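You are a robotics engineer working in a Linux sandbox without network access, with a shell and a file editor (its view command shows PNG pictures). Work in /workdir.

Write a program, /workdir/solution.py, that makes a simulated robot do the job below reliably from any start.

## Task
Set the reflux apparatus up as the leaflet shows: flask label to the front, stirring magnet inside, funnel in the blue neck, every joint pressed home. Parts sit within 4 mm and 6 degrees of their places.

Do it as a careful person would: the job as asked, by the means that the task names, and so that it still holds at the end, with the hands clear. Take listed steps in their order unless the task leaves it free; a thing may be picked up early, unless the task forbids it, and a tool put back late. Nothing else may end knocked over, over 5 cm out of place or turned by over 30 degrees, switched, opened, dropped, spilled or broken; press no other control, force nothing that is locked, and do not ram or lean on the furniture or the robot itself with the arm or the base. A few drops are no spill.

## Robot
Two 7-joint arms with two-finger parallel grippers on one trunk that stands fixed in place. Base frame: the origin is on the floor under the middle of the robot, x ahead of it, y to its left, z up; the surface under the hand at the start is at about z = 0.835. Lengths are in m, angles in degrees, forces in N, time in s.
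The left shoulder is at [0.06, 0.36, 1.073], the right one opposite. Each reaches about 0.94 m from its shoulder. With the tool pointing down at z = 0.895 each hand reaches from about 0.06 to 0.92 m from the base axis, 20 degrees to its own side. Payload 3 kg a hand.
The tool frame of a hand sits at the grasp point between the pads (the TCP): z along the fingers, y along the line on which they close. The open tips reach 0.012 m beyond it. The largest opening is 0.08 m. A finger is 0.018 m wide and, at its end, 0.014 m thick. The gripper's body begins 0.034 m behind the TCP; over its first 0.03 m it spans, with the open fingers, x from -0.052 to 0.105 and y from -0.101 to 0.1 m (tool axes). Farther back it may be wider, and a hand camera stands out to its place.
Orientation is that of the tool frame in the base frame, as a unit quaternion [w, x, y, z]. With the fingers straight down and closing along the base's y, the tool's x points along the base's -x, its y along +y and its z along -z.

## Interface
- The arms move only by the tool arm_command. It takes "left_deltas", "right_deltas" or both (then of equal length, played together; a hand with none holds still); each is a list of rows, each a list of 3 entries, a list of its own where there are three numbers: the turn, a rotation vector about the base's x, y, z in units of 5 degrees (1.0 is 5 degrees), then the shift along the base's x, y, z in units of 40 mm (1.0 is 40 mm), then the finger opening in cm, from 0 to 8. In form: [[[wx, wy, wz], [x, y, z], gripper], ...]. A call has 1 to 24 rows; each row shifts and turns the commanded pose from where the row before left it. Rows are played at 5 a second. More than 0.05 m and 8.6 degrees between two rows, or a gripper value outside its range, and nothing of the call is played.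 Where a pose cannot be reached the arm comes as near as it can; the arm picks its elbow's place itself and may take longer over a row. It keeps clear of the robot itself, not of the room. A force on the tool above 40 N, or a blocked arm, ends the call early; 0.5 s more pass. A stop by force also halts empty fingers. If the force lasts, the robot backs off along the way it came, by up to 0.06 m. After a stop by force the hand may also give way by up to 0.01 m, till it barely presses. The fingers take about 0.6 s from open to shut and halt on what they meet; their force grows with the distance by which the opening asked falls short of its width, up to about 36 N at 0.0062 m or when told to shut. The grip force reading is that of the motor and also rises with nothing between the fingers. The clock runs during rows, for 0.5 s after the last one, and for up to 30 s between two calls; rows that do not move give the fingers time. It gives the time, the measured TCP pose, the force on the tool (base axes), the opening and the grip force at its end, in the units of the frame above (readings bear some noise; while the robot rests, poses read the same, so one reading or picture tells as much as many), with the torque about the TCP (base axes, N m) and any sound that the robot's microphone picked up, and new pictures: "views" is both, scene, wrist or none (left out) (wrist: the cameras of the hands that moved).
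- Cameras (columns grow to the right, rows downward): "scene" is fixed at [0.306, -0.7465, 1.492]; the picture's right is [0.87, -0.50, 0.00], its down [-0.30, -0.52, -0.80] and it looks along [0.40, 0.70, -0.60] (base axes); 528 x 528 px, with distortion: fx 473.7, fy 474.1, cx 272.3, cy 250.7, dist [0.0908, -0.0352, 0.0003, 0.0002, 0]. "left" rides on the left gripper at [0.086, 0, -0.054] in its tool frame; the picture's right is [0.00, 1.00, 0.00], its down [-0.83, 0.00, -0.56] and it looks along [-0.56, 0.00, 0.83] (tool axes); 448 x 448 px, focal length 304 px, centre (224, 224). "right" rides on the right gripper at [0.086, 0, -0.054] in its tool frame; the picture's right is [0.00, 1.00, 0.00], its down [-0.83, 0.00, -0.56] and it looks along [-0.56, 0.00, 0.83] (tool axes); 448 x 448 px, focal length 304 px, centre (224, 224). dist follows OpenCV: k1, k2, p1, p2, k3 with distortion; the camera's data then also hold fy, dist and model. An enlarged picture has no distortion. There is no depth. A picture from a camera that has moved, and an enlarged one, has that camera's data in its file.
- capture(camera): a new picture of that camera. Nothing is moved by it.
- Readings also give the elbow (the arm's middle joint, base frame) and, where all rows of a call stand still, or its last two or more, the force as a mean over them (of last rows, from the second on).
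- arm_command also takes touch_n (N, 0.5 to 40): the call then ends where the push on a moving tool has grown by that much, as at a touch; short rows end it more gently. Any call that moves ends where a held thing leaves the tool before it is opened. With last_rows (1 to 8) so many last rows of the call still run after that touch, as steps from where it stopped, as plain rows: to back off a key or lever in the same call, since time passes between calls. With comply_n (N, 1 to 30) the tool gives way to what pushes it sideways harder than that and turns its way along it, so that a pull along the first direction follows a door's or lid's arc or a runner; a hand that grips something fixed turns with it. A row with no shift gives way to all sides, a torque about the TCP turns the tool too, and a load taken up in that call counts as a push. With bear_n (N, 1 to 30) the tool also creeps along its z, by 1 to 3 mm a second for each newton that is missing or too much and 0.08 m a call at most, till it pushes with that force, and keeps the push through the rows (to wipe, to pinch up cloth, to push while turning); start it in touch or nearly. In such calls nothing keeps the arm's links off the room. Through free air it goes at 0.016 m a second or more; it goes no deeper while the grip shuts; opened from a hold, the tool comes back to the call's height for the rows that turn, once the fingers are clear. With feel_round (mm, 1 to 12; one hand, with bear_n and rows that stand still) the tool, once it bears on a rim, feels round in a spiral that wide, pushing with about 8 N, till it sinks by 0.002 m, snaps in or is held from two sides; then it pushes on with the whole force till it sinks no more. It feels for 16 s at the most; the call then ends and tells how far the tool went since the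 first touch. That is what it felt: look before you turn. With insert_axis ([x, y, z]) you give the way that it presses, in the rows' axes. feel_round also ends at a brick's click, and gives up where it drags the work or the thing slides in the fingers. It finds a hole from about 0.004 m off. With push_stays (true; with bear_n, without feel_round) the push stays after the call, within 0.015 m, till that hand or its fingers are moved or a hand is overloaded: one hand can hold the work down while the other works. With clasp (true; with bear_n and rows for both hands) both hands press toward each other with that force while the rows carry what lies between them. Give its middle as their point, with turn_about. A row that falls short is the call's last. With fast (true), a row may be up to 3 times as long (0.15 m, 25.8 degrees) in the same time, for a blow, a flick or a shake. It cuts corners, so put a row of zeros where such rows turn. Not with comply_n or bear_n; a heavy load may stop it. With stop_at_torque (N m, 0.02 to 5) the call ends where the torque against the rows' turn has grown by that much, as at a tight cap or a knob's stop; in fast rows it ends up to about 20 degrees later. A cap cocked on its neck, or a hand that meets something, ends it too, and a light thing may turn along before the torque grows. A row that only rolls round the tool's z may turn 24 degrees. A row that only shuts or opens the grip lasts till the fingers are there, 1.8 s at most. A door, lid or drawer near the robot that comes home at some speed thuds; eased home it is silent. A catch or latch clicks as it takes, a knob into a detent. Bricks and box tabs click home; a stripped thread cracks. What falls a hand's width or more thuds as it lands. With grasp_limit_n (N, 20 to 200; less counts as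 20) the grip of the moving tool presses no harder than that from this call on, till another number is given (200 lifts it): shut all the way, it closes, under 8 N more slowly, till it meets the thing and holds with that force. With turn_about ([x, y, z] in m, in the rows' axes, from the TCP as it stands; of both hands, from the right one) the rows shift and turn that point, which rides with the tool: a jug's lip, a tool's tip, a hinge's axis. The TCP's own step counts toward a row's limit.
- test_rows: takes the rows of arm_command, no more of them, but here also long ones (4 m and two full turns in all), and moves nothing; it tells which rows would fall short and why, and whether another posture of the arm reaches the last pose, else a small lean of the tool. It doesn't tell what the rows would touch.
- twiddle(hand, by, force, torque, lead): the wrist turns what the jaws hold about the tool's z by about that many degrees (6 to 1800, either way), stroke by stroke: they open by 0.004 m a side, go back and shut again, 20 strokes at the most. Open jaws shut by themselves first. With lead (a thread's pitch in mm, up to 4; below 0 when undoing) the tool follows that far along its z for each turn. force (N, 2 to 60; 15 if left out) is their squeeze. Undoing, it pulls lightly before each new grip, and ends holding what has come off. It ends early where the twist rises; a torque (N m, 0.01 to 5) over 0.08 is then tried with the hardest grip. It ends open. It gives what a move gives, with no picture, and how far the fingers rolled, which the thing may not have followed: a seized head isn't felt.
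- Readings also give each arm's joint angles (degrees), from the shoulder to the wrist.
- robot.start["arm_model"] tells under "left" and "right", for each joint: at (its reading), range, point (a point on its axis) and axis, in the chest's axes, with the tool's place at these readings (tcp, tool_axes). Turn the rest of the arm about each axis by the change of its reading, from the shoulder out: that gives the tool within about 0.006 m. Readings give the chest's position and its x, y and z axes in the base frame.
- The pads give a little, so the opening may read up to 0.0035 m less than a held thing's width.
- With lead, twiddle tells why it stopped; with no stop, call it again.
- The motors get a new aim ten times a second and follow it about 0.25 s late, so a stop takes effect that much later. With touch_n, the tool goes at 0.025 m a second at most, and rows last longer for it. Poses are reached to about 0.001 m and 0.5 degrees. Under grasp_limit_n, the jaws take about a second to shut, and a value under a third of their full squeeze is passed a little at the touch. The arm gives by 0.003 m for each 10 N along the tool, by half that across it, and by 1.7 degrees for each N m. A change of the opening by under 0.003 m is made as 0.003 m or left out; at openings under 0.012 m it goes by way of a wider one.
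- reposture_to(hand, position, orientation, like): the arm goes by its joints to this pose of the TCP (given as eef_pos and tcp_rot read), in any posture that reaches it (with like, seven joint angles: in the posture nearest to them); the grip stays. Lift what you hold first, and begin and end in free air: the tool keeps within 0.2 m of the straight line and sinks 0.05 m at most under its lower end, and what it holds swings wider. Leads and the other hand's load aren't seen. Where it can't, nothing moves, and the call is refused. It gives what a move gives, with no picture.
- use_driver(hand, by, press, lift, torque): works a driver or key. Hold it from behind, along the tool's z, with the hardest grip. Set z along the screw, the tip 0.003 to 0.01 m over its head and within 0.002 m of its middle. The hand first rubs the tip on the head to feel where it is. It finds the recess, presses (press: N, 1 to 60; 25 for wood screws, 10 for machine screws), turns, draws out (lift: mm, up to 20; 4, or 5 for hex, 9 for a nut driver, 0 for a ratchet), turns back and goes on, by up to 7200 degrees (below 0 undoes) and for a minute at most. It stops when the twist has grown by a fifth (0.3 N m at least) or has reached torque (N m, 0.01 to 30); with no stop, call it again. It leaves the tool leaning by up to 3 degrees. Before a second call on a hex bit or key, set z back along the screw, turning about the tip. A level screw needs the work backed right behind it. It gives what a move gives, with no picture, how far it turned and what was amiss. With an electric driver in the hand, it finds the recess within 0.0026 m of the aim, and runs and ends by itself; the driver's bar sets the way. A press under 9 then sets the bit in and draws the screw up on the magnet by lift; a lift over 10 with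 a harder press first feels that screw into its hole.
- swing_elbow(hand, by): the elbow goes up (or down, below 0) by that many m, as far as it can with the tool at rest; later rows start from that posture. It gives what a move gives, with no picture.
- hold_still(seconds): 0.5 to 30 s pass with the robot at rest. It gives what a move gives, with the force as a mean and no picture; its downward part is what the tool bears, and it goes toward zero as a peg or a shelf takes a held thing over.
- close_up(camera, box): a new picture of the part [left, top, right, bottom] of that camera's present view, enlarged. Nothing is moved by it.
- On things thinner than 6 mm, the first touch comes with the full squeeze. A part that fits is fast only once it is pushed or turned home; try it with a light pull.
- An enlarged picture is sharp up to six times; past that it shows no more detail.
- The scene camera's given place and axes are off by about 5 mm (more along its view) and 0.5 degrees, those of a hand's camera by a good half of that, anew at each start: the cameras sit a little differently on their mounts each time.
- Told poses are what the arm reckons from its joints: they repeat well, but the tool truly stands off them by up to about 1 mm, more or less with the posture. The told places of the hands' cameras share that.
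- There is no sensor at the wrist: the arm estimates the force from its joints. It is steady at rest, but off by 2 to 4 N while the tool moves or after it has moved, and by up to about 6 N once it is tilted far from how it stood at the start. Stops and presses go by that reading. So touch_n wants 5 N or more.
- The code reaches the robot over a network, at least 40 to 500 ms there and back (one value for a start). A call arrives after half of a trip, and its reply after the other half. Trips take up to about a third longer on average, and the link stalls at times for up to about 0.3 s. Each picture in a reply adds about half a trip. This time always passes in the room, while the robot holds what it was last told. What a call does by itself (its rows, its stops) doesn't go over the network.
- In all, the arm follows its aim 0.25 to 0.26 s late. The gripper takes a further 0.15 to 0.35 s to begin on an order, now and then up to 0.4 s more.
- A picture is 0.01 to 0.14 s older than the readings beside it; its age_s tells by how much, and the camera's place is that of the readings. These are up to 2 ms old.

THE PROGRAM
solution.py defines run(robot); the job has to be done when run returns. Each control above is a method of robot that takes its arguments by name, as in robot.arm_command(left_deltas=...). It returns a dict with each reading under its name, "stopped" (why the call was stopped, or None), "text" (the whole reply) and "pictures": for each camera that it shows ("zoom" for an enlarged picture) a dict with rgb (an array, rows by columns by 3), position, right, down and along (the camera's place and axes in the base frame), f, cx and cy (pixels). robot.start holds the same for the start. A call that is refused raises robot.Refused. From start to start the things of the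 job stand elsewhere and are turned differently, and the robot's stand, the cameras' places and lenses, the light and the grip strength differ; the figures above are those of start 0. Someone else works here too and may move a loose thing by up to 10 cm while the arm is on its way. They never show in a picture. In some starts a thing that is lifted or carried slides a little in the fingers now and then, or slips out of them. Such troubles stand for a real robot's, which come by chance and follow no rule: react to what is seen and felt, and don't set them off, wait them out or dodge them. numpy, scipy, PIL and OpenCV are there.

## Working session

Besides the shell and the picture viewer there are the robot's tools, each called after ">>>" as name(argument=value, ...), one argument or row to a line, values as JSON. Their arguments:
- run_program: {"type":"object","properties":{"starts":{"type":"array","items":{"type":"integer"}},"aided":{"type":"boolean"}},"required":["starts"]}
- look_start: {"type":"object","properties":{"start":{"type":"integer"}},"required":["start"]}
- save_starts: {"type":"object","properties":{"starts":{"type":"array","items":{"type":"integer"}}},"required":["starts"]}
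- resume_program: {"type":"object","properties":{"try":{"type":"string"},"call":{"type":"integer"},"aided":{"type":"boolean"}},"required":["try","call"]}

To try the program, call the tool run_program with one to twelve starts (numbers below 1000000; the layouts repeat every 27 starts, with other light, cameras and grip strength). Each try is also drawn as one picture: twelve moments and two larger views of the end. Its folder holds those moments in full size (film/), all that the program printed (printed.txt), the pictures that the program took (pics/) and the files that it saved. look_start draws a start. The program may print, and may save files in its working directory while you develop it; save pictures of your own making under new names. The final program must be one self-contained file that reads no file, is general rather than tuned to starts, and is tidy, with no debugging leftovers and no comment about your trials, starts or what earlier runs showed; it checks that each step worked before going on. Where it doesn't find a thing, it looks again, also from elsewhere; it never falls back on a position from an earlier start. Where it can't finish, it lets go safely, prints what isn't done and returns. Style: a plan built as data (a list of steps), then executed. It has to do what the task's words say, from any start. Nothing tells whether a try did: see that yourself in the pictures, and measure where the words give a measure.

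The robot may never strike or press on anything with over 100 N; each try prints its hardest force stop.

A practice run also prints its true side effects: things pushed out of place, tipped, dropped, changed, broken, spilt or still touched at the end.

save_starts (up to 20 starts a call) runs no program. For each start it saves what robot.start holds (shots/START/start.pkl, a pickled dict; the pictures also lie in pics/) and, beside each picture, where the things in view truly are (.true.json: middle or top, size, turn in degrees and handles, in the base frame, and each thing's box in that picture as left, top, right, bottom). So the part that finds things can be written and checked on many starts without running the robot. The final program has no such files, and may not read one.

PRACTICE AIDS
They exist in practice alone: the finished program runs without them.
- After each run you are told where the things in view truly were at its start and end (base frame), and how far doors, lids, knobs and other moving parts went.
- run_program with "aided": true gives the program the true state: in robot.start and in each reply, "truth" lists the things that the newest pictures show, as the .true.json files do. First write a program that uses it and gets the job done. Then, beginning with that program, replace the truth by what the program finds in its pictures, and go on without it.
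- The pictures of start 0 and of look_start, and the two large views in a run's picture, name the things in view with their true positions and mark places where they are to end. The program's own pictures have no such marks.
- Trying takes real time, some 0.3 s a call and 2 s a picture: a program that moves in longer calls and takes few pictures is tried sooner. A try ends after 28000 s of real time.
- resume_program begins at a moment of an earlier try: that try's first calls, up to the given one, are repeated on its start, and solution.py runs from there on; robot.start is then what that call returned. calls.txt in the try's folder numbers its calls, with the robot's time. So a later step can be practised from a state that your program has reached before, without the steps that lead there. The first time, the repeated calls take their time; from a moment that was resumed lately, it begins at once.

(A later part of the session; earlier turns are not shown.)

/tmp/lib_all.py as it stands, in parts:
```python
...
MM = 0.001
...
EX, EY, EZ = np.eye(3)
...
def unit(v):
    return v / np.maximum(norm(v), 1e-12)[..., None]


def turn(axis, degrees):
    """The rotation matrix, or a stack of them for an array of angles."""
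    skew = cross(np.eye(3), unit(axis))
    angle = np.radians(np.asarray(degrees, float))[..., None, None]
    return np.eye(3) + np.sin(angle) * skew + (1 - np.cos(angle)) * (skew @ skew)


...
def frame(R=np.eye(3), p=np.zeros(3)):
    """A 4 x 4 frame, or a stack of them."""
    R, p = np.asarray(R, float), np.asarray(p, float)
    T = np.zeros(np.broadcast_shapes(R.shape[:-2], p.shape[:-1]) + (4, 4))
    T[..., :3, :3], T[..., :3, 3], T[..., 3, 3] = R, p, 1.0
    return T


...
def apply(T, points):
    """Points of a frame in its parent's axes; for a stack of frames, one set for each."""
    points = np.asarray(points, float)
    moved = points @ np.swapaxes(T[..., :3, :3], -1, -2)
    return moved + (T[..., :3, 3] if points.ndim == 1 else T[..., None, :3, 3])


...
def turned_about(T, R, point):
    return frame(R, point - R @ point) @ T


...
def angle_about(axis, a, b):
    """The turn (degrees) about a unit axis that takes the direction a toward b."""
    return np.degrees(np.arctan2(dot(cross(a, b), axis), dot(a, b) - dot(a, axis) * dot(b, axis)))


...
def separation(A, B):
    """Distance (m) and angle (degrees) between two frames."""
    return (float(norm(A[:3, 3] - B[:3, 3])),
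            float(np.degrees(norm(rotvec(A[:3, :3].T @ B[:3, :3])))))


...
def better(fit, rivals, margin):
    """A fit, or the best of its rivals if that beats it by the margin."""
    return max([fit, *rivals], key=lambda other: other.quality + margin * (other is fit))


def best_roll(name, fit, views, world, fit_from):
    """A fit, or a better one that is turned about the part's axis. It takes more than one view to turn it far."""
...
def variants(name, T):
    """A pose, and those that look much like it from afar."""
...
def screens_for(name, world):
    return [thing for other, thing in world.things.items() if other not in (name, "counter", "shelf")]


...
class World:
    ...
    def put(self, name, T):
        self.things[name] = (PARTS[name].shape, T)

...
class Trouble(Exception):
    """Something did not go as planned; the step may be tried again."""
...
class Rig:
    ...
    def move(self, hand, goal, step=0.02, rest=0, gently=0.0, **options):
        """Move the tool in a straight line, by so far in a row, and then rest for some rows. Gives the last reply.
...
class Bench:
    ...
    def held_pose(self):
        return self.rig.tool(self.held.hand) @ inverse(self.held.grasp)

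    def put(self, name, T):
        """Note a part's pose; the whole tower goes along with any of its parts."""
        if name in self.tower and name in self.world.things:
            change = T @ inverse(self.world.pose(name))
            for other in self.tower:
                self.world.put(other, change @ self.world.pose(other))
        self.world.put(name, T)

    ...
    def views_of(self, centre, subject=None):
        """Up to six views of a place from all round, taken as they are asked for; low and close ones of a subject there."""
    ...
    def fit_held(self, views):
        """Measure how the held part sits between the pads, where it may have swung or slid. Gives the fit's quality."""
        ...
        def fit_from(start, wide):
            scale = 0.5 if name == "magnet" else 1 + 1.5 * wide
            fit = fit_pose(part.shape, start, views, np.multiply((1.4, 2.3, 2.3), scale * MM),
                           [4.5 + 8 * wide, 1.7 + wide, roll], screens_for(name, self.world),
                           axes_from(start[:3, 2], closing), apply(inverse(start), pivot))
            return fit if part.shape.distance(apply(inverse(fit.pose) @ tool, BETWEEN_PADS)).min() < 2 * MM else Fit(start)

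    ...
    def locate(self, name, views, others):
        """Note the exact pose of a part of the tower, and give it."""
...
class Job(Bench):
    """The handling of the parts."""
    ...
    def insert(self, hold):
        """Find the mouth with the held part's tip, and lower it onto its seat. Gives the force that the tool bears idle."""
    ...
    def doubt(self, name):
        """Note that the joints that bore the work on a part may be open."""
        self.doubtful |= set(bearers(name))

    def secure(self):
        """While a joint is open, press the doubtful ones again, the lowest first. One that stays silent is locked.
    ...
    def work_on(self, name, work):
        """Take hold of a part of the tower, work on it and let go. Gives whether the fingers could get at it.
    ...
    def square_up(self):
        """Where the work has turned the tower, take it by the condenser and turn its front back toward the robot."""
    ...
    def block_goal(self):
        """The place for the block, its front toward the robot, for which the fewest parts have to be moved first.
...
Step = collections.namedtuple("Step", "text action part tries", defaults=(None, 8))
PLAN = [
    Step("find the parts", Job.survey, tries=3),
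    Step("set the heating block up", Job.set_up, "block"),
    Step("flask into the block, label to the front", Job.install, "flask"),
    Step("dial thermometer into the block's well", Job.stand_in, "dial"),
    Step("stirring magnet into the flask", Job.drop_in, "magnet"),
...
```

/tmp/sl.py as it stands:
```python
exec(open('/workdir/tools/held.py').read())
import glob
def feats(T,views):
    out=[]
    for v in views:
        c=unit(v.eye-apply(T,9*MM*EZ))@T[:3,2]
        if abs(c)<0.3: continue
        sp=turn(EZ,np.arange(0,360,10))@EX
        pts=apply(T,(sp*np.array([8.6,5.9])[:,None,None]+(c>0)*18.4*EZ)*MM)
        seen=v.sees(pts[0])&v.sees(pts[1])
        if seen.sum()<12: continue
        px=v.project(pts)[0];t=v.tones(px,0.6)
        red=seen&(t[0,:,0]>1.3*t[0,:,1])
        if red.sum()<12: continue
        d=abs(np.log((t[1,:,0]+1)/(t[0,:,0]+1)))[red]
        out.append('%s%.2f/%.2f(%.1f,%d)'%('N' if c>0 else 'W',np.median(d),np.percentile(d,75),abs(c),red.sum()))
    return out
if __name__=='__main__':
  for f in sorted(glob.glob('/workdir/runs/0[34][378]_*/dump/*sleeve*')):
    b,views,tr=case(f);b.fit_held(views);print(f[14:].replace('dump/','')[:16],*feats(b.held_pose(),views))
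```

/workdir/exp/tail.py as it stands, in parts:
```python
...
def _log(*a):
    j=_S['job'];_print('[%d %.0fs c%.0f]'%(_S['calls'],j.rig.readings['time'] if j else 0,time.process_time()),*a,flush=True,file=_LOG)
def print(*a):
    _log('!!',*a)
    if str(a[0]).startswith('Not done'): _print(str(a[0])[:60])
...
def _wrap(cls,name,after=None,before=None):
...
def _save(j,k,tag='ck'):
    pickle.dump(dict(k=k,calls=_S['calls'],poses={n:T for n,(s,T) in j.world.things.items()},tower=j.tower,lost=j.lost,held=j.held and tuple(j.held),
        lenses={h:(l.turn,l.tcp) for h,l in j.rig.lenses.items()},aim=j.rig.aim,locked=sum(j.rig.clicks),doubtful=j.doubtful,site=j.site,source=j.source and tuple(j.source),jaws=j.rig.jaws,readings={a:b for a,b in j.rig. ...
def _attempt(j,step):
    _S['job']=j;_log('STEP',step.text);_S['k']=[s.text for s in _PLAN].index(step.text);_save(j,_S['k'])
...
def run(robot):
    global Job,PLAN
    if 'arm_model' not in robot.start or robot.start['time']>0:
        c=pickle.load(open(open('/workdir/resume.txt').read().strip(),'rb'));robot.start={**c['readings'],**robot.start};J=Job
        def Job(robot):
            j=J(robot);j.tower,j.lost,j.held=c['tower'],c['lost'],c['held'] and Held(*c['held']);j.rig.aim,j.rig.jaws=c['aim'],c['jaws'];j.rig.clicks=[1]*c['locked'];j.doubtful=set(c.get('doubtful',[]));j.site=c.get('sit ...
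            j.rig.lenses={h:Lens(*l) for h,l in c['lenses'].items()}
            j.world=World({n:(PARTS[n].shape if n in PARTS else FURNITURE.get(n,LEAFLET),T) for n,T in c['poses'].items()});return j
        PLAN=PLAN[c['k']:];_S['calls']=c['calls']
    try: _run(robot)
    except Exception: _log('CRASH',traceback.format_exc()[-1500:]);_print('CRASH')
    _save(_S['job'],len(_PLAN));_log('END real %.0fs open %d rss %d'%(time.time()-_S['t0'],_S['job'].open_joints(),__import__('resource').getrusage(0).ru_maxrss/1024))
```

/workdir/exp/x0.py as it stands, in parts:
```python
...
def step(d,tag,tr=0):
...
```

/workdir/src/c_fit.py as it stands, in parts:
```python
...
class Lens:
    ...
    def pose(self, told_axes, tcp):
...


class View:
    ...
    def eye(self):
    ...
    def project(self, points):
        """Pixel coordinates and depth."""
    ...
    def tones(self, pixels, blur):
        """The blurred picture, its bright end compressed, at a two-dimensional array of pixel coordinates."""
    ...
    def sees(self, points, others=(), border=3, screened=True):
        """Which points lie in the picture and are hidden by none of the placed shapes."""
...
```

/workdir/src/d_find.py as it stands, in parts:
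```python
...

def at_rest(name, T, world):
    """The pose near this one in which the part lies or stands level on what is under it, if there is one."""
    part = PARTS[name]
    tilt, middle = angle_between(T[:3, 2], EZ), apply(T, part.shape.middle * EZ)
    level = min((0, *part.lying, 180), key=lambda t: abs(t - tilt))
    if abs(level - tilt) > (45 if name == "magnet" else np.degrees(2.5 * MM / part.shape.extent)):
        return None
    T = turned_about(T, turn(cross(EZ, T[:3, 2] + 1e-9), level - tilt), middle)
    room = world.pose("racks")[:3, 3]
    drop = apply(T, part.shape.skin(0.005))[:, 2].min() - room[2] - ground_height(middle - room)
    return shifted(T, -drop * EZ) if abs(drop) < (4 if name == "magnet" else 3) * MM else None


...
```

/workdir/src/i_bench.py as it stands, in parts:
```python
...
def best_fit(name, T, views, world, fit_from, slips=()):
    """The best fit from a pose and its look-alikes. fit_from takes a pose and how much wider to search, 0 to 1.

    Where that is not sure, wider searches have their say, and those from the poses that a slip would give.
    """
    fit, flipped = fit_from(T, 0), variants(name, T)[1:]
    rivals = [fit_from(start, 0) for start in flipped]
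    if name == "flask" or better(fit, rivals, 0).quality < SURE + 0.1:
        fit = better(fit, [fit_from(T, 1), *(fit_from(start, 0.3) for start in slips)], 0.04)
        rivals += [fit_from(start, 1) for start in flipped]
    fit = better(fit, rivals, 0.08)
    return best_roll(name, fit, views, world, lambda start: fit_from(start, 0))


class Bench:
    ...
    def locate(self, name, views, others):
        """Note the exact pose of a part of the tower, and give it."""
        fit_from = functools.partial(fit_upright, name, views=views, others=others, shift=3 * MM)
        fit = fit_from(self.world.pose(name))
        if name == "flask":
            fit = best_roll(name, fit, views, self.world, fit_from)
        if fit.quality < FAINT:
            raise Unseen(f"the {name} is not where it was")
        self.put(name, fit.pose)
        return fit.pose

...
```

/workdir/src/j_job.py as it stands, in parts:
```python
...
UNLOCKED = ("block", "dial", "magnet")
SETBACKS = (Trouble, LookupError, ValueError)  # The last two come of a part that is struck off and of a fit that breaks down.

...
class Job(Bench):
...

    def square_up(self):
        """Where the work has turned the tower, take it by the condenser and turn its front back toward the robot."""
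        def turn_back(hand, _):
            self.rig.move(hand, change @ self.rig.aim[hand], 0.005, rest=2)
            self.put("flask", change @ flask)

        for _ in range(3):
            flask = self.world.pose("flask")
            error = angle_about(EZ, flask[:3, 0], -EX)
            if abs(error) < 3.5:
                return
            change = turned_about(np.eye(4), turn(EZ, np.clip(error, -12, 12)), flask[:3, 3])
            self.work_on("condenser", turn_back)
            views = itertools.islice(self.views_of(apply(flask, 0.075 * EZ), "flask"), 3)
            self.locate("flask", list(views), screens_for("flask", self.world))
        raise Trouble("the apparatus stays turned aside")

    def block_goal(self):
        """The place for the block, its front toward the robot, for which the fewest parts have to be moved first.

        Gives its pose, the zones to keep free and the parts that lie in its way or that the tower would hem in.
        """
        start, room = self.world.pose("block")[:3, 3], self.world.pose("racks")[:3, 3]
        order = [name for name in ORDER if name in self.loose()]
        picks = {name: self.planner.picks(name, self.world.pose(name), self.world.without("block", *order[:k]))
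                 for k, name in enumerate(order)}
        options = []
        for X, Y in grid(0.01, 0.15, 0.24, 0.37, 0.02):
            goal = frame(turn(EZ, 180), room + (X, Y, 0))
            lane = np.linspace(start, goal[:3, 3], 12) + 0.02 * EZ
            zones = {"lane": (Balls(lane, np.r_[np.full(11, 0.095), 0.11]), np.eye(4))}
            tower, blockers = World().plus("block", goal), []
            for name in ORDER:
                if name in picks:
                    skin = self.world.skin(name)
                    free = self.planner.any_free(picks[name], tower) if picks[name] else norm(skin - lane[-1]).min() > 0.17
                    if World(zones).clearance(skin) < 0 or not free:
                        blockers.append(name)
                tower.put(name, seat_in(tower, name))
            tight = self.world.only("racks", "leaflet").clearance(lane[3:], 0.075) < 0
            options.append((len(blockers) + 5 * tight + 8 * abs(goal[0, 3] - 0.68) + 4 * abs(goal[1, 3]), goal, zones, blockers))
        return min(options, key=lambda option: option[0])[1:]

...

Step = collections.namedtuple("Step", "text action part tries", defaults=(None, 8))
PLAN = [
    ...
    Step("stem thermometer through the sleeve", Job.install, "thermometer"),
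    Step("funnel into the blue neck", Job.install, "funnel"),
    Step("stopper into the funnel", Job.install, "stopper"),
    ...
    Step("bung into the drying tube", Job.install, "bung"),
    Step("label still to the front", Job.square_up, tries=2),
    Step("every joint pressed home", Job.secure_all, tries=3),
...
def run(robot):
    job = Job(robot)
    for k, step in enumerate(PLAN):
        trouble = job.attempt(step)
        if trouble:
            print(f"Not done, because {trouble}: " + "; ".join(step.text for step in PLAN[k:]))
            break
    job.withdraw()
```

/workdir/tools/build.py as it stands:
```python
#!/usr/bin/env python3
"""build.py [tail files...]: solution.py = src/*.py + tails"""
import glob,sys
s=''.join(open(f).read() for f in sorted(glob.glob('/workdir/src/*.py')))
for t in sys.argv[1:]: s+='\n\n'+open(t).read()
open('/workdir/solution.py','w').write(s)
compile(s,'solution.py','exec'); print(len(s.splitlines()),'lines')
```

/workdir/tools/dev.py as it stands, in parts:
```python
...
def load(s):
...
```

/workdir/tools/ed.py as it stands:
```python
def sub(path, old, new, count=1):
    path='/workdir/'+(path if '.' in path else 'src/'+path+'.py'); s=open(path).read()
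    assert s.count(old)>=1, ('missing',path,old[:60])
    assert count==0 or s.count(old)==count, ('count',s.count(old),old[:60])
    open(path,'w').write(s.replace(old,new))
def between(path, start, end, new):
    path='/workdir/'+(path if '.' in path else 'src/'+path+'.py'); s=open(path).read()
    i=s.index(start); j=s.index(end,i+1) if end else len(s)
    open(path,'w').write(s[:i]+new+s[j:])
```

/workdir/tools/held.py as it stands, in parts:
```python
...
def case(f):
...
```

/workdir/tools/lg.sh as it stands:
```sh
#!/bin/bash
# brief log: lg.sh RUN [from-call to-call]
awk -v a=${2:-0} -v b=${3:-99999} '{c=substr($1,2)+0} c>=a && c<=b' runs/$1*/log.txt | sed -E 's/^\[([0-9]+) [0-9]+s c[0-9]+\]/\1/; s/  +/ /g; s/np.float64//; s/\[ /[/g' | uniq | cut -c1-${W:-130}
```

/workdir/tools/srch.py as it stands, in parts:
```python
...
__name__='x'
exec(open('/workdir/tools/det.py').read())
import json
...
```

```bash
cd /workdir && cat > /tmp/e1.py <<'EOF'
import sys; sys.path.insert(0,'/workdir/tools')
from ed import *
sub('d_find','''    if name == "flask":
        return better(fit, [fit_from(fit.pose @ frame(turn(EZ, roll))) for roll in (-18, -12, -6, 6, 12, 18)], 0.03)
''','''    if name in ("flask", "block"):
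        rolls = np.array([-3, -2, -1, 1, 2, 3]) * (6 if name == "flask" else 7)
        return better(fit, [fit_from(fit.pose @ frame(turn(EZ, roll))) for roll in rolls], 0.03 if name == "flask" else 0.04)
''')
sub('d_find','''def at_rest(name, T, world):''','''def sleeve_reversed(T, views):
    """Whether close views show the sleeve the other way round. Its narrow end is evenly lit, its wide one has a dark bore."""
    spokes, votes = turn(EZ, np.arange(0, 360, 10)) @ EX, 0
    for view in views:
        facing = unit(view.eye - apply(T, 9 * MM * EZ)) @ T[:3, 2]
        rings = apply(T, (spokes * np.array([8.6, 5.9])[:, None, None] + (facing > 0) * 18.4 * EZ) * MM)
        shown = view.sees(rings[0]) & view.sees(rings[1])
        if abs(facing) > 0.3 and shown.sum() >= 12:
            pixels, depths = view.project(rings[:, shown])
            outer, inner = view.tones(pixels, 0.6)
            red = outer[:, 0] > 1.2 * outer[:, 1]
            if red.sum() >= 12 and view.f * MM / depths.mean() > 2:
                bore = np.median(abs(np.log(inner[red, 0] / outer[red, 0]))) > 0.12
                votes += 1 if bore == (facing > 0) else -1
    return votes > 0


def at_rest(name, T, world):''')
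sub('i_bench','''    fit = better(fit, rivals, 0.08)
''','''    fit = better(fit, rivals, 0.08)
    if name == "sleeve" and sleeve_reversed(fit.pose, views):
        fit = fit_from(variants(name, fit.pose)[1], 0)._replace(quality=fit.quality, by_view=fit.by_view)
''')
sub('i_bench','''        if name == "flask":
            fit = best_roll(name, fit, views, self.world, fit_from)
''','''        if name in ("flask", "block"):
            fit = best_roll(name, fit, views, self.world, fit_from)
''')
between('j_job','    def square_up(self):','    def block_goal(self):','''    def square_up(self):
        """See whether the work has turned the tower. If so, take hold of it and turn its front back toward the robot."""
        def turn_back(hand, _):
            self.rig.move(hand, change @ self.rig.aim[hand], 0.005, rest=2)
            self.put("flask", change @ flask)

        handle = "condenser" if "condenser" in self.tower else "flask"
        for _ in range(4):
            views = itertools.islice(self.views_of(apply(self.world.pose("flask"), 0.075 * EZ), "flask"), 3)
            flask = self.locate("flask", list(views), screens_for("flask", self.world))
            error = angle_about(EZ, flask[:3, 0], -EX)
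            if abs(error) < 3.5:
                return
            change = turned_about(np.eye(4), turn(EZ, np.clip(error, -12, 12)), flask[:3, 3])
            if not self.work_on(handle, turn_back):
                break
            self.doubt(handle)
            with contextlib.suppress(Trouble):
                self.secure()
        raise Trouble("the apparatus stays turned aside")

''')
sub('j_job','''SETBACKS = (Trouble, LookupError, ValueError)  # The last two come of a part that is struck off and of a fit that breaks down.''',
'''SETBACKS = (Trouble, LookupError, ValueError)  # The last two: a part that was struck off, a fit that broke down.''')
sub('j_job','''Step = collections.namedtuple("Step", "text action part tries", defaults=(None, 8))''',
'''Step = collections.namedtuple("Step", "text action part tries vital", defaults=(None, 8, True))''')
sub('j_job','''    Step("funnel into the blue neck",''','''    Step("flask set straight for the tall parts", Job.square_up, tries=1, vital=False),
    Step("funnel into the blue neck",''')
sub('j_job','''Job.square_up, tries=2),''','''Job.square_up, tries=2, vital=False),''')
sub('j_job','''        if trouble:
            print(f"Not done, because {trouble}: " + "; ".join(step.text for step in PLAN[k:]))
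            break
''','''        if trouble:
            left = PLAN[k:] if step.vital else [step]
            print(f"Not done, because {trouble}: " + "; ".join(step.text for step in left))
            if step.vital:
                break
''')
EOF
python3 /tmp/e1.py; grep -n "^Fit\|class Fit" -A6 src/c_fit.py | head -30; grep -n "def tones" -A14 src/*.py; grep -n "def sees" -A10 src/*.py;  grep -n "def project" -A10 src/*.py
```

```text
174:class Fit:
175-    """A fitted pose, the share of its edges that the views show, and how loosely they fix it (m)."""
176-
177-    def __init__(self, pose, quality=0.0, by_view=(), looseness=1.0):
178-        self.pose, self.quality, self.by_view, self.looseness = pose, quality, by_view, looseness
179-
180-
src/c_fit.py:41:    def tones(self, pixels, blur):
src/c_fit.py-42-        """The blurred picture, its bright end compressed, at a two-dimensional array of pixel coordinates."""
src/c_fit.py-43-        low = np.clip(pixels.min((0, 1)) - 3 * blur - 2, 0, self.size - 2).astype(int)
src/c_fit.py-44-        high = np.clip(pixels.max((0, 1)) + 3 * blur + 3, low + 2, self.size).astype(int)
src/c_fit.py-45-        image = cv2.GaussianBlur(compress(self.rgb[low[1]:high[1], low[0]:high[0]]), (0, 0), max(blur, 0.6))
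src/c_fit.py-46-        at = (pixels - low - 0.5).astype(np.float32)
src/c_fit.py-47-        return cv2.remap(image, at[..., 0], at[..., 1], cv2.INTER_LINEAR, borderMode=cv2.BORDER_REPLICATE)
src/c_fit.py-48-
src/c_fit.py-49-    def sees(self, points, others=(), border=3, screened=True):
src/c_fit.py-50-        """Which points lie in the picture and are hidden by none of the placed shapes."""
src/c_fit.py-51-        pixels, depth = self.project(points)
src/c_fit.py-52-        seen = (depth > 0.02) & (pixels > border).all(1) & (pixels < self.size - border).all(1)
src/c_fit.py-53-        rays, reach = unit(points - self.eye), norm(points - self.eye)
src/c_fit.py-54-        for shape, T in [*(self.screens if screened else ()), *others]:
src/c_fit.py-55-            to_shape = apply(T, shape.middle) - self.eye
src/c_fit.py:49:    def sees(self, points, others=(), border=3, screened=True):
src/c_fit.py-50-        """Which points lie in the picture and are hidden by none of the placed shapes."""
src/c_fit.py-51-        pixels, depth = self.project(points)
src/c_fit.py-52-        seen = (depth > 0.02) & (pixels > border).all(1) & (pixels < self.size - border).all(1)
src/c_fit.py-53-        rays, reach = unit(points - self.eye), norm(points - self.eye)
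src/c_fit.py-54-        for shape, T in [*(self.screens if screened else ()), *others]:
src/c_fit.py-55-            to_shape = apply(T, shape.middle) - self.eye
src/c_fit.py-56-            along = rays @ to_shape
src/c_fit.py-57-            near = seen & (to_shape @ to_shape - along ** 2 < shape.extent ** 2) & (along - shape.extent < reach)
src/c_fit.py-58-            if near.any():
src/c_fit.py-59-                seen[near] = shape.cast(apply(inverse(T), self.eye), rays[near] @ T[:3, :3])[0] > reach[near] - 0.5 * MM
src/c_fit.py:32:    def project(self, points):
src/c_fit.py-33-        """Pixel coordinates and depth."""
src/c_fit.py-34-        q = (np.asarray(points) - self.eye) @ self.pose[:3, :3]
src/c_fit.py-35-        return q[..., :2] / np.maximum(q[..., 2:], 1e-3) * self.f + self.centre, q[..., 2]
src/c_fit.py-36-
src/c_fit.py-37-    def rays(self, pixels):
src/c_fit.py-38-        xy = (np.asarray(pixels, float) - self.centre) / self.f
src/c_fit.py-39-        return unit(np.concatenate([xy, np.ones_like(xy[..., :1])], -1)) @ self.pose[:3, :3].T
src/c_fit.py-40-
src/c_fit.py-41-    def tones(self, pixels, blur):
src/c_fit.py-42-        """The blurred picture, its bright end compressed, at a two-dimensional array of pixel coordinates."""
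```

```bash
cd /workdir && grep -n "def compress" -A6 src/*.py && cat > /tmp/e2.py <<'EOF'
import sys; sys.path.insert(0,'/workdir/tools')
from ed import *
sub('i_bench','''        fit = fit_from(variants(name, fit.pose)[1], 0)._replace(quality=fit.quality, by_view=fit.by_view)
''','''        fit.pose = fit_from(variants(name, fit.pose)[1], 0).pose
''')
sub('d_find','np.log(inner[red, 0] / outer[red, 0])','np.log((inner[red, 0] + 1) / (outer[red, 0] + 1))')
sub('exp/tail.py','''        PLAN=PLAN[c['k']:];''','''        k=c['k']+(c['k']>=8 and not c.get('new'));PLAN=PLAN[k:k+int(open('/workdir/steps.txt').read())];''')
sub('exp/tail.py','''dict(k=k,calls''','''dict(k=k,new=1,calls''')
sub('exp/tail.py','''def _attempt(''','''_wrap(None,'sleeve_reversed',lambda r,st,T,v:r and _log('  sleeve reversed',len(v)))
def _attempt(''')
EOF
python3 /tmp/e2.py; echo 1 > steps.txt; python3 tools/build.py exp/tail.py; cat tools/held.py | head -20; cat > /tmp/sl3.py <<'EOF'
exec(open('/workdir/tools/held.py').read())
import glob
out=[]
for f in sorted(glob.glob('/workdir/runs/0[34][378]_*/dump/*sleeve*')):
    b,views,tr=case(f);T=b.held_pose();q=b.fit_held(views);out.append('%s:%.2f%s'%(f[14:].replace('dump/','').replace('_start','s')[:11],q,' FLIP' if separation(T,b.held_pose())[1]>90 else ''))
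print(' | '.join(out))
EOF
time OMP_NUM_THREADS=1 python3 -W ignore /tmp/sl3.py
```

```text
src/c_fit.py:63:def compress(rgb):
src/c_fit.py-64-    return np.sqrt((np.asarray(rgb, np.float32) + 8) / 263)
src/c_fit.py-65-
src/c_fit.py-66-
src/c_fit.py-67-def changed_share(before, after):
src/c_fit.py-68-    """The share of a view's middle that looks different in a second view from the same place."""
src/c_fit.py-69-    first, second = (cv2.GaussianBlur(compress(view.rgb).mean(2), (0, 0), 4) for view in (before, after))
3208 lines
exec(open('/workdir/tools/dev.py').read())
NAME={'block':'heating block','magnet':'stirring magnet','dial':'dial thermometer','flask':'three-neck flask','adaptor':'thermometer adaptor','sleeve':'rubber sleeve','thermometer':'stem thermometer','funnel':'dropping funnel','stopper':'funnel stopper','condenser':'coil condenser','drying tube':'drying tube','bung':'vented bung'}
class FakeRig:
    def __init__(s,d): s.d=d
    def tool(s,h): return s.d['tools'][h]
    def width(s,h): return s.d['widths'][h]
def case(f):
    d=pickle.load(open(f,'rb'));b=Bench.__new__(Bench);b.rig=FakeRig(d);b.held=Held(*d['held']) if d['held'] else None
    b.world=World({n:(PARTS[n].shape if n in PARTS else FURNITURE.get(n,LEAFLET),T) for n,T in d['poses'].items()})
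    views=[]
    for rgb,pose,ff,c,tcp,ax in d['views']:
        v=View.__new__(View);v.rgb,v.pose,v.f,v.centre,v.tcp,v.told_axes,v.size=rgb,pose,ff,c,tcp,ax,rgb.shape[0]
        own=[h for h in HANDS if np.linalg.norm(d['tools'][h][:3,3]-tcp)<0.002]
        v.screens=[(hand_shape(round(d['widths'][h]/MM),h not in own),d['tools'][h]) for h in HANDS if h in own or (b.held and h==b.held.hand)]
        views.append(v)
    return b,views,{t['name']:t for t in d['truth'] or []}
def err(name,T,truth):
    t=truth.get(NAME[name])
    if not t: return 'no truth'
    e=(apply(T,PARTS[name].shape.middle*(EZ if name=='flask' else 1))-t['centre'])*1e3
037s42/0507:0.60 | 037s43/0521:0.42 | 037s43/0529:0.25 | 037s43/0537:0.25 | 037s43/0549:0.26 | 037s43/0558:0.25 | 037s43/0566:0.31 | 037s43/0574:0.51 | 037s44/0755:0.53 | 037s45/0502:0.64 | 037s46/0591:0.62 | 037s47/0466:0.53 | 037s48/0425:0.65 | 037s51/0435:0.75 | 037s52/0490:0.61 | 037s53/0444:0.72 | 038s54/0480:0.63 | 038s55/0548:0.68 | 038s56/0573:0.55 | 038s57/0559:0.52 | 038s59/0575:0.70 | 038s60/0642:0.46 | 038s62/0449:0.74 | 038s63/0443:0.70 | 038s64/0594:0.66 | 038s65/0447:0.59 | 043s66/0502:0.69 | 043s67/0536:0.64 | 043s68/0464:0.56 FLIP | 043s68/0490:0.55 FLIP | 043s68/0521:0.51 FLIP | 043s68/0557:0.51 | 043s68/0566:0.45 FLIP | 043s68/0575:0.47 | 043s68/0600:0.44 | 043s68/0608:0.43 | 043s68/0633:0.56 | 043s68/0641:0.55 FLIP | 043s68/0664:0.71 | 043s68/0699:0.69 | 043s68/0707:0.71 | 043s69/0519:0.60 | 043s72/0427:0.55 | 043s74/0490:0.58 | 043s75/0419:0.59 | 043s76/0422:0.73 | 043s77/0539:0.66
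real	0m39.691s
user	0m33.647s
sys	0m1.118s
```

```bash
cd /workdir && sed -i 's/np.log((t\[1,:,0\]+1)\/(t\[0,:,0\]+1))/np.log(t[1,:,0]\/t[0,:,0])/; s/1.3\*t\[0/1.2*t[0/' /tmp/sl.py && sed -i "s/out.append('%s%.2f\/%.2f(%.1f,%d)'%('N' if c>0 else 'W',np.median(d),np.percentile(d,75),abs(c),red.sum()))/out.append('%s%.2f'%('N' if c>0 else 'W',np.median(d)))/; s/b.fit_held(views);print/globals().update(sleeve_reversed=lambda *a:False);b.fit_held(views);print/; s/\*feats(b.held_pose(),views))/*feats(b.held_pose(),views),end=' | ')/" /tmp/sl.py && OMP_NUM_THREADS=1 python3 -W ignore /tmp/sl.py | sed 's/_start/s/g; s/_h[a-z]*//g'
```

```text
037s42/0507 N0.05 | 037s43/0521 N0.05 N0.05 | 037s43/0529 N0.08 | 037s43/0537 N0.11 | 037s43/0549 N0.12 | 037s43/0558 N0.06 | 037s43/0566 N0.04 | 037s43/0574 N0.03 N0.04 | 037s44/0755 | 037s45/0502 N0.07 | 037s46/0591 N0.01 N0.05 | 037s47/0466 N0.09 N0.06 | 037s48/0425 N0.05 N0.06 | 037s51/0435 N0.06 N0.03 | 037s52/0490 N0.06 N0.03 | 037s53/0444 N0.03 N0.02 | 038s54/0480 | 038s55/0548 N0.04 N0.03 | 038s56/0573 N0.07 N0.04 | 038s57/0559 N0.10 N0.06 | 038s59/0575 | 038s60/0642 N0.06 N0.04 | 038s62/0449 N0.04 | 038s63/0443 N0.04 | 038s64/0594 | 038s65/0447 N0.03 N0.03 | 043s66/0502 N0.05 N0.03 | 043s67/0536 N0.04 N0.05 | 043s68/0464 N0.29 N0.64 | 043s68/0490 N0.32 N0.64 | 043s68/0521 N0.58 N0.63 | 043s68/0557 N0.27 N0.37 | 043s68/0566 N0.38 N0.28 | 043s68/0575 N0.21 N0.36 | 043s68/0600 N0.23 N0.38 | 043s68/0608 N0.45 N0.23 | 043s68/0633 N0.26 N0.63 | 043s68/0641 N0.61 N0.34 | 043s68/0664 N0.00 N0.01 | 043s68/0699 N0.01 N0.01 | 043s68/0707 N0.00 N0.01 | 043s69/0519 N0.04 N0.07 | 043s72/0427 N0.06 | 043s74/0490 N0.04 N0.05 | 043s75/0419 N0.05 N0.07 | 043s76/0422 | 043s77/0539 N0.04 N0.04 | 
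```

```bash
cd /workdir && cat > /tmp/e3.py <<'EOF'
import sys; sys.path.insert(0,'/workdir/tools')
from ed import *
sub('d_find','np.log((inner[red, 0] + 1) / (outer[red, 0] + 1)))) > 0.12','np.log(inner[red, 0] / outer[red, 0]))) > 0.165')
EOF
python3 /tmp/e3.py; python3 tools/build.py exp/tail.py; OMP_NUM_THREADS=1 python3 -W ignore /tmp/sl3.py | tr '|' '\n' | grep -E "FLIP|043s68" | tr '\n' ' '; ls runs/043_start68/*.pkl | tr '\n' ' ' | sed 's/runs\/043_start68\///g'; echo /workdir/runs/043_start68/sub_436.pkl > resume.txt; echo 1 > steps.txt
```

```text
3208 lines
 043s68/0464:0.56 FLIP   043s68/0490:0.55 FLIP   043s68/0521:0.51 FLIP   043s68/0557:0.51 FLIP   043s68/0566:0.45 FLIP   043s68/0575:0.47 FLIP   043s68/0600:0.44 FLIP   043s68/0608:0.43 FLIP   043s68/0633:0.56 FLIP   043s68/0641:0.55 FLIP   043s68/0664:0.71   043s68/0699:0.69   043s68/0707:0.71  ck_0.pkl ck_117.pkl ck_181.pkl ck_279.pkl ck_342.pkl ck_402.pkl ck_55.pkl ck_768.pkl rec.pkl search_226.pkl search_39.pkl search_436.pkl search_55.pkl search_764.pkl search_96.pkl sub_117.pkl sub_181.pkl sub_200.pkl sub_226.pkl sub_279.pkl sub_342.pkl sub_402.pkl sub_436.pkl sub_474.pkl sub_498.pkl sub_531.pkl sub_55.pkl sub_585.pkl sub_616.pkl sub_641.pkl sub_681.pkl sub_70.pkl sub_726.pkl sub_96.pkl 
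```

>>> resume_program(
  try="runs/043_start68",
  call=436,
  aided=true,
)

```text
start 68: the program ran to its end; ended at 783 s after 66 calls; force stops 1, the hardest at 40 N; side effects: none; picture: runs/044_start68/film.png
truly, at the start (base frame, m): heating block middle [0.807, -0.021, 0.864], turned -118.0 degrees; stirring magnet middle [0.625, -0.44, 0.868], turned -90.0 degrees; dial thermometer middle [0.788, 0.204, 0.852], turned 115.0 degrees; three-neck flask middle [0.692, 0.146, 0.884], turned -175.0 degrees; thermometer adaptor middle [0.578, -0.454, 0.845], turned -29.0 degrees; rubber sleeve middle [0.673, -0.384, 0.845], turned 81.0 degrees; stem thermometer middle [0.776, 0.251, 0.925], turned -90.0 degrees; dropping funnel middle [0.773, -0.145, 0.849], turned 49.0 degrees; funnel stopper middle [0.631, -0.11, 0.845], turned -172.0 degrees; coil condenser middle [0.564, -0.2, 0.848], turned 119.0 degrees; drying tube middle [0.681, -0.324, 0.847], turned 3.0 degrees; vented bung middle [0.705, -0.149, 0.845], turned 136.0 degrees; bench balance tare key middle [0.703, 0.471, 0.939], slid to -0.0 (shut 0.0, open 0.002); leaflet middle [1.014, -0.319, 0.968], turned -90.0 degrees
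truly, at the end (base frame, m): heating block middle [0.702, 0.017, 0.864], turned -92.0 degrees; stirring magnet middle [0.705, 0.018, 0.851], turned 88.0 degrees; dial thermometer middle [0.645, -0.032, 0.886], turned 102.0 degrees; three-neck flask middle [0.704, 0.017, 0.911], turned -92.0 degrees; thermometer adaptor middle [0.703, -0.021, 0.968], turned -122.0 degrees; rubber sleeve middle [0.703, -0.021, 0.992], turned -164.0 degrees; stem thermometer middle [0.776, 0.251, 0.925], turned -90.0 degrees; dropping funnel middle [0.773, -0.145, 0.849], turned 49.0 degrees; funnel stopper middle [0.631, -0.11, 0.845], turned -172.0 degrees; coil condenser middle [0.564, -0.2, 0.848], turned 119.0 degrees; drying tube middle [0.688, -0.324, 0.847], turned 3.0 degrees; vented bung middle [0.705, -0.149, 0.845], turned 136.0 degrees; bench balance tare key middle [0.703, 0.471, 0.939], slid to -0.0 (shut 0.0, open 0.002)
truly, parts that move: bench balance tare key slides from 0 (shut) to 2 (open) mm: -0 at the start, -0 to -0 on the way, -0 at the end; weighing drawer slides from 0 (shut) to 350 (open) mm: 0 at the start, 0 to 0 on the way, 0 at the end; spares drawer slides from 0 (shut) to 350 (open) mm: 0 at the start, 0 to 0 on the way, 0 at the end
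```

```bash
cd /workdir && W=150 tools/lg.sh 044_start68 | grep -v " gw " | head -40; ls runs/043_start73/*.pkl | tr '\n' ' ' | sed 's/runs\/043_start73\///g'; echo /workdir/runs/043_start73/sub_147.pkl > resume.txt
```

```text
436 STEP sleeve onto the adaptor
436 take sleeve right tilt9 cost1.18 key(False, 35, 0) open28
441 refit sleeve q0.65 0.6mm 12.6d err[-2 0 3]
441 refit sleeve q0.42 0.9mm 2.5d err[-2 0 3]
441 refit sleeve q0.32 3.8mm 2.5d err[2 1 1]
441 refit sleeve q0.32 3.8mm 2.4d err[2 1 1]
441 refit sleeve q0.52 1.2mm 21.9d err[-2 0 2]
441 refit sleeve q0.37 1.2mm 21.3d err[-2 0 2]
444 refit sleeve q0.59 2.6mm 3.3d err[-1 0 0]
444 refit sleeve q0.48 3.0mm 2.7d err[-1 0 0]
444 refit sleeve q0.29 3.9mm 8.8d err[1 2 1]
444 refit sleeve q0.29 3.9mm 8.7d err[1 2 1]
444 refit sleeve q0.37 3.3mm 3.4d err[-1 0 0]
444 refit sleeve q0.32 3.3mm 3.4d err[-1 0 0]
446 refit sleeve q0.37 1.7mm 0.2d err[-2 -1 0]
446 refit sleeve q0.46 2.0mm 0.7d err[-2 -1 1]
446 refit sleeve q0.26 3.4mm 4.9d err[2 2 1]
446 refit sleeve q0.25 3.3mm 3.4d err[2 1 1]
446 refit sleeve q0.28 1.7mm 0.4d err[0 -1 0]
446 refit sleeve q0.17 1.6mm 0.2d err[0 -1 0]
446 refit sleeve q0.38 1.9mm 0.3d err[-2 -1 1]
446 refit sleeve q0.46 2.1mm 0.7d err[-2 -1 1]
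446 refit sleeve q0.25 3.8mm 4.6d err[2 2 1]
446 refit sleeve q0.25 3.7mm 4.5d err[2 2 1]
446 refit sleeve q0.28 1.7mm 0.4d err[0 -1 0]
446 refit sleeve q0.17 1.7mm 0.2d err[0 -1 0]
446 !! Trouble the sleeve has moved
448 take sleeve right tilt0 cost1.28 key(False, 80, 0) open28
454 refit sleeve q0.60 3.3mm 0.5d err[0 1 1]
454 refit sleeve q0.43 3.3mm 0.4d err[0 1 1]
454 refit sleeve q0.35 0.5mm 8.6d err[-3 -2 1]
454 refit sleeve q0.36 0.5mm 8.6d err[-3 -1 1]
454 refit sleeve q0.43 2.7mm 0.3d err[0 0 0]
454 refit sleeve q0.37 2.7mm 0.3d err[0 0 0]
457 refit sleeve q0.58 0.4mm 0.4d err[0 1 0]
457 refit sleeve q0.46 0.4mm 0.5d err[0 1 0]
457 refit sleeve q0.35 3.7mm 8.5d err[-3 -2 1]
457 refit sleeve q0.34 3.7mm 8.5d err[-3 -2 1]
457 refit sleeve q0.44 1.9mm 1.0d err[-1 0 -1]
457 refit sleeve q0.37 1.9mm 0.9d err[-1 0 -1]
ck_0.pkl ck_1104.pkl ck_194.pkl ck_296.pkl ck_77.pkl rec.pkl search_1006.pkl search_1027.pkl search_107.pkl search_1100.pkl search_147.pkl search_233.pkl search_366.pkl search_377.pkl search_39.pkl search_449.pkl search_465.pkl search_477.pkl search_550.pkl search_56.pkl search_566.pkl search_582.pkl search_656.pkl search_671.pkl search_685.pkl search_761.pkl search_77.pkl search_778.pkl search_799.pkl search_875.pkl search_892.pkl search_913.pkl search_990.pkl sub_107.pkl sub_119.pkl sub_147.pkl sub_171.pkl sub_194.pkl sub_206.pkl sub_233.pkl sub_296.pkl sub_77.pkl 
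```

>>> resume_program(
  try="runs/043_start73",
  call=147,
  aided=true,
)

```text
start 73: the program ran to its end; ended at 437 s after 66 calls; force stops 0; side effects: none; picture: runs/045_start73/film.png
truly, at the start (base frame, m): heating block middle [0.787, -0.058, 0.864], turned 23.0 degrees; stirring magnet middle [0.625, -0.39, 0.868], turned -90.0 degrees; dial thermometer middle [0.797, 0.098, 0.852], turned -88.0 degrees; three-neck flask middle [0.648, 0.168, 0.884], turned -8.0 degrees; thermometer adaptor middle [0.678, -0.297, 0.845], turned -116.0 degrees; rubber sleeve middle [0.615, -0.35, 0.872], turned -85.0 degrees; stem thermometer middle [0.776, 0.301, 0.925], turned -90.0 degrees; dropping funnel middle [0.733, -0.21, 0.917], turned -90.0 degrees; funnel stopper middle [0.811, -0.334, 0.845], turned -120.0 degrees; coil condenser middle [0.561, -0.152, 0.848], turned -178.0 degrees; drying tube middle [0.832, -0.249, 0.847], turned -9.0 degrees; vented bung middle [0.58, 0.038, 0.845], turned 166.0 degrees; bench balance tare key middle [0.703, 0.521, 0.939], slid to -0.0 (shut 0.0, open 0.002); leaflet middle [0.993, -0.225, 0.968], turned -89.0 degrees
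truly, at the end (base frame, m): heating block middle [0.656, 0.006, 0.864], turned -89.0 degrees; stirring magnet middle [0.625, -0.39, 0.868], turned -90.0 degrees; dial thermometer middle [0.797, 0.098, 0.852], turned -88.0 degrees; three-neck flask middle [0.648, 0.168, 0.884], turned -8.0 degrees; thermometer adaptor middle [0.678, -0.297, 0.845], turned -116.0 degrees; rubber sleeve middle [0.615, -0.35, 0.872], turned -85.0 degrees; stem thermometer middle [0.776, 0.301, 0.925], turned -90.0 degrees; dropping funnel middle [0.733, -0.21, 0.917], turned -90.0 degrees; funnel stopper middle [0.811, -0.334, 0.845], turned -120.0 degrees; coil condenser middle [0.561, -0.152, 0.848], turned -178.0 degrees; drying tube middle [0.832, -0.249, 0.847], turned -9.0 degrees; vented bung middle [0.609, 0.39, 0.845], turned -177.0 degrees; bench balance tare key middle [0.703, 0.521, 0.939], slid to -0.0 (shut 0.0, open 0.002)
truly, parts that move: bench balance tare key slides from 0 (shut) to 2 (open) mm: -0 at the start, -0 to -0 on the way, -0 at the end; spares drawer slides from 0 (shut) to 350 (open) mm: 0 at the start, 0 to 0 on the way, 0 at the end; weighing drawer slides from 0 (shut) to 350 (open) mm: 0 at the start, 0 to 0 on the way, 0 at the end
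```

```bash
cd /workdir && W=120 tools/lg.sh 045_start73 | grep -v " gw " | awk '/refit/{k=$1; if(!(k in b)||$4>q[k]){b[k]=$0;q[k]=$4}; if(!(k in o)){o[k]=1; ord[++n]=k; first[k]=$0}; next}{ord[++n]="x"n; b["x"n]=$0}END{for(i=1;i<=n;i++)print b[ord[i]] (ord[i] in first? "   FIRST " substr(first[ord[i]],17):"")}'; W=150 tools/lg.sh 044_start68 | grep -vE " gw |refit" | head -20; grep -o "c[0-9]*\]" runs/045_start73/log.txt | tail -1
```

```text
147 STEP set the heating block up
147 goal [655.2 10. 835.7] []
160 refit block q0.79 0.9mm 0.5d err[0 1 0] yaw+0   FIRST q0.79 0.9mm 0.5d err[0 1 0] yaw+0
162 refit block q0.73 0.5mm 0.1d err[0 1 0] yaw+1   FIRST q0.73 0.5mm 0.1d err[0 1 0] yaw+1
171 refit block q0.76 0.1mm 7.0d err[1 0 0] yaw-0   FIRST q0.66 12.8mm 4.1d err[1 0 0] yaw-14

175 refit block q0.75 0.3mm 0.1d err[1 0 0] yaw+0   FIRST q0.75 0.3mm 0.1d err[1 0 0] yaw+0
177 refit block q0.66 0.7mm 0.1d err[1 1 0] yaw+0   FIRST q0.66 0.7mm 0.1d err[1 1 0] yaw+0
184 refit block q0.75 5.7mm 3.4d err[1 -1 0] yaw+0   FIRST q0.75 5.7mm 3.4d err[1 -1 0] yaw+0

198 refit block q0.80 0.7mm 0.8d err[1 -1 -1] yaw-1   FIRST q0.80 0.7mm 0.8d err[1 -1 -1] yaw-1
200 refit block q0.75 0.5mm 0.0d err[1 -1 0] yaw-1   FIRST q0.75 0.5mm 0.0d err[1 -1 0] yaw-1
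207 refit block q0.80 2.7mm 0.0d err[2 0 -1] yaw-1   FIRST q0.80 2.7mm 0.0d err[2 0 -1] yaw-1

436 STEP sleeve onto the adaptor
436 take sleeve right tilt9 cost1.18 key(False, 35, 0) open28
446 !! Trouble the sleeve has moved
448 take sleeve right tilt0 cost1.28 key(False, 80, 0) open28
478 host adaptor q0.86 [0.89 0.84] [-0.2 0.1 -0.2] 0.0d
478 held sleeve q0.75 tip [0.8 0.7 0.8] 1.3d w18.7 err[0 0 1]
479 lined right tilt90 cost0.37 keyNone open38
482 sunk tip-seat [0.1 -0.1 10.3] 0.2d w18.7
483 inserted tip-seat [0.3 0.5 2.5] 0.3d
489 HEARD snap
490 pressed [1] locked 3 set() tip-seat [0.3 -0. 1.2] 0.3d
502 END real 586s open 0 rss 139
c34]
```

```bash
cd /workdir && grep STEP runs/038_start64/log.txt | cut -c1-70; python3 - <<'EOF'
import pickle
c=pickle.load(open('/workdir/runs/038_start64/ck_781.pkl','rb'));print(c['k'],c['tower'],c['locked'])
c['new']=1;pickle.dump(c,open('/tmp/ck_781.pkl','wb'))
EOF
grep "host flask" runs/038_start64/log.txt | cut -c1-100 | tail -5
```

```text
[0 0s c1] STEP find the parts
[55 97s c107] STEP set the heating block up
[205 363s c147] STEP flask into the block, label to the front
[311 542s c194] STEP dial thermometer into the block's well
[405 678s c218] STEP stirring magnet into the flask
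[460 748s c226] STEP adaptor into the red neck
[557 892s c246] STEP sleeve onto the adaptor
[632 1026s c259] STEP stem thermometer through the sleeve
[781 1248s c277] STEP funnel into the blue neck
[848 1343s c301] STEP stopper into the funnel
[942 1481s c321] STEP condenser into the middle neck
[1085 1690s c360] STEP drying tube onto the condenser
[1175 1817s c373] STEP bung into the drying tube
[1262 1940s c382] STEP every joint pressed home
8 ['block', 'flask', 'dial', 'magnet', 'adaptor', 'sleeve', 'thermometer'] 4
[536 861s c242]   host flask q0.67 [0.69 0.6  0.67 0.7 ] [0.4 0.3 0.2] 0.1d
[818 1297s c286]   host flask q0.63 [0.64 0.72 0.56 0.65] [ 4.6 -1.3  0.4] 6.1d
[830 1312s c293]   host flask q0.64 [0.58 0.64 0.65 0.72] [-0.1  0.1 -0.1] 0.2d
[1052 1642s c347]   host flask q0.66 [0.68 0.76 0.57 0.72] [-0.  -0.2 -0.6] 0.0d
[1066 1660s c354]   host flask q0.67 [0.57 0.72 0.69 0.76] [-0.   0.   0.1] 0.0d
```

```bash
cd /workdir && echo /tmp/ck_781.pkl > resume.txt; echo 1 > steps.txt
```

```text
(no output)
```

>>> resume_program(
  try="runs/038_start64",
  call=781,
  aided=true,
)

```text
start 64: the program ran to its end; ended at 1347 s after 59 calls; force stops 0; side effects: none; picture: runs/046_start64/film.png
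truly, at the start (base frame, m): heating block middle [0.823, -0.092, 0.864], turned 93.0 degrees; stirring magnet middle [0.632, -0.421, 0.868], turned -172.0 degrees; dial thermometer middle [0.853, 0.25, 0.852], turned -163.0 degrees; three-neck flask middle [0.793, 0.061, 0.884], turned -18.0 degrees; thermometer adaptor middle [0.584, -0.435, 0.845], turned -128.0 degrees; rubber sleeve middle [0.625, -0.294, 0.872], turned -59.0 degrees; stem thermometer middle [0.776, 0.251, 0.925], turned -90.0 degrees; dropping funnel middle [0.737, -0.202, 0.849], turned -82.0 degrees; funnel stopper middle [0.569, -0.227, 0.845], turned 157.0 degrees; coil condenser middle [0.821, -0.313, 0.848], turned 148.0 degrees; drying tube middle [0.629, -0.167, 0.847], turned -37.0 degrees; vented bung middle [0.698, -0.1, 0.845], turned 174.0 degrees; bench balance tare key middle [0.703, 0.471, 0.939], slid to -0.0 (shut 0.0, open 0.002); bench balance middle [0.83, 0.555, 0.918], turned -90.0 degrees
truly, at the end (base frame, m): heating block middle [0.758, -0.103, 0.864], turned -93.0 degrees; stirring magnet middle [0.758, -0.105, 0.851], turned 92.0 degrees; dial thermometer middle [0.7, -0.152, 0.886], turned 44.0 degrees; three-neck flask middle [0.76, -0.103, 0.911], turned -91.0 degrees; thermometer adaptor middle [0.759, -0.141, 0.968], turned -126.0 degrees; rubber sleeve middle [0.759, -0.141, 0.992], turned 99.0 degrees; stem thermometer middle [0.759, -0.141, 0.96], turned -41.0 degrees; dropping funnel middle [0.614, 0.141, 0.849], turned 0.0 degrees; funnel stopper middle [0.569, -0.227, 0.845], turned 157.0 degrees; coil condenser middle [0.821, -0.313, 0.848], turned 148.0 degrees; drying tube middle [0.629, -0.167, 0.847], turned -37.0 degrees; vented bung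 middle [0.603, 0.34, 0.845], turned -177.0 degrees; bench balance tare key middle [0.703, 0.471, 0.939], slid to -0.0 (shut 0.0, open 0.002)
truly, parts that move: bench balance tare key slides from 0 (shut) to 2 (open) mm: -0 at the start, -0 to -0 on the way, -0 at the end; weighing drawer slides from 0 (shut) to 350 (open) mm: 0 at the start, 0 to 0 on the way, 0 at the end; spares drawer slides from 0 (shut) to 350 (open) mm: 0 at the start, 0 to 0 on the way, 0 at the end
```

```bash
cd /workdir && W=140 tools/lg.sh 046_start64 | grep -vE " gw " | head -20; rm -f resume.txt; cp -r src src_bak_D; python3 tools/build.py exp/tail.py
```

```text
781 STEP flask set straight for the tall parts
809 host flask q0.71 [0.68 0.74 0.72] [4.3 -1.4 0.6] 6.4d
835 host flask q0.73 [0.77 0.75 0.66] [0.1 0.4 -0.4] 1.0d
840 END real 1137s open 0 rss 147
3208 lines
```

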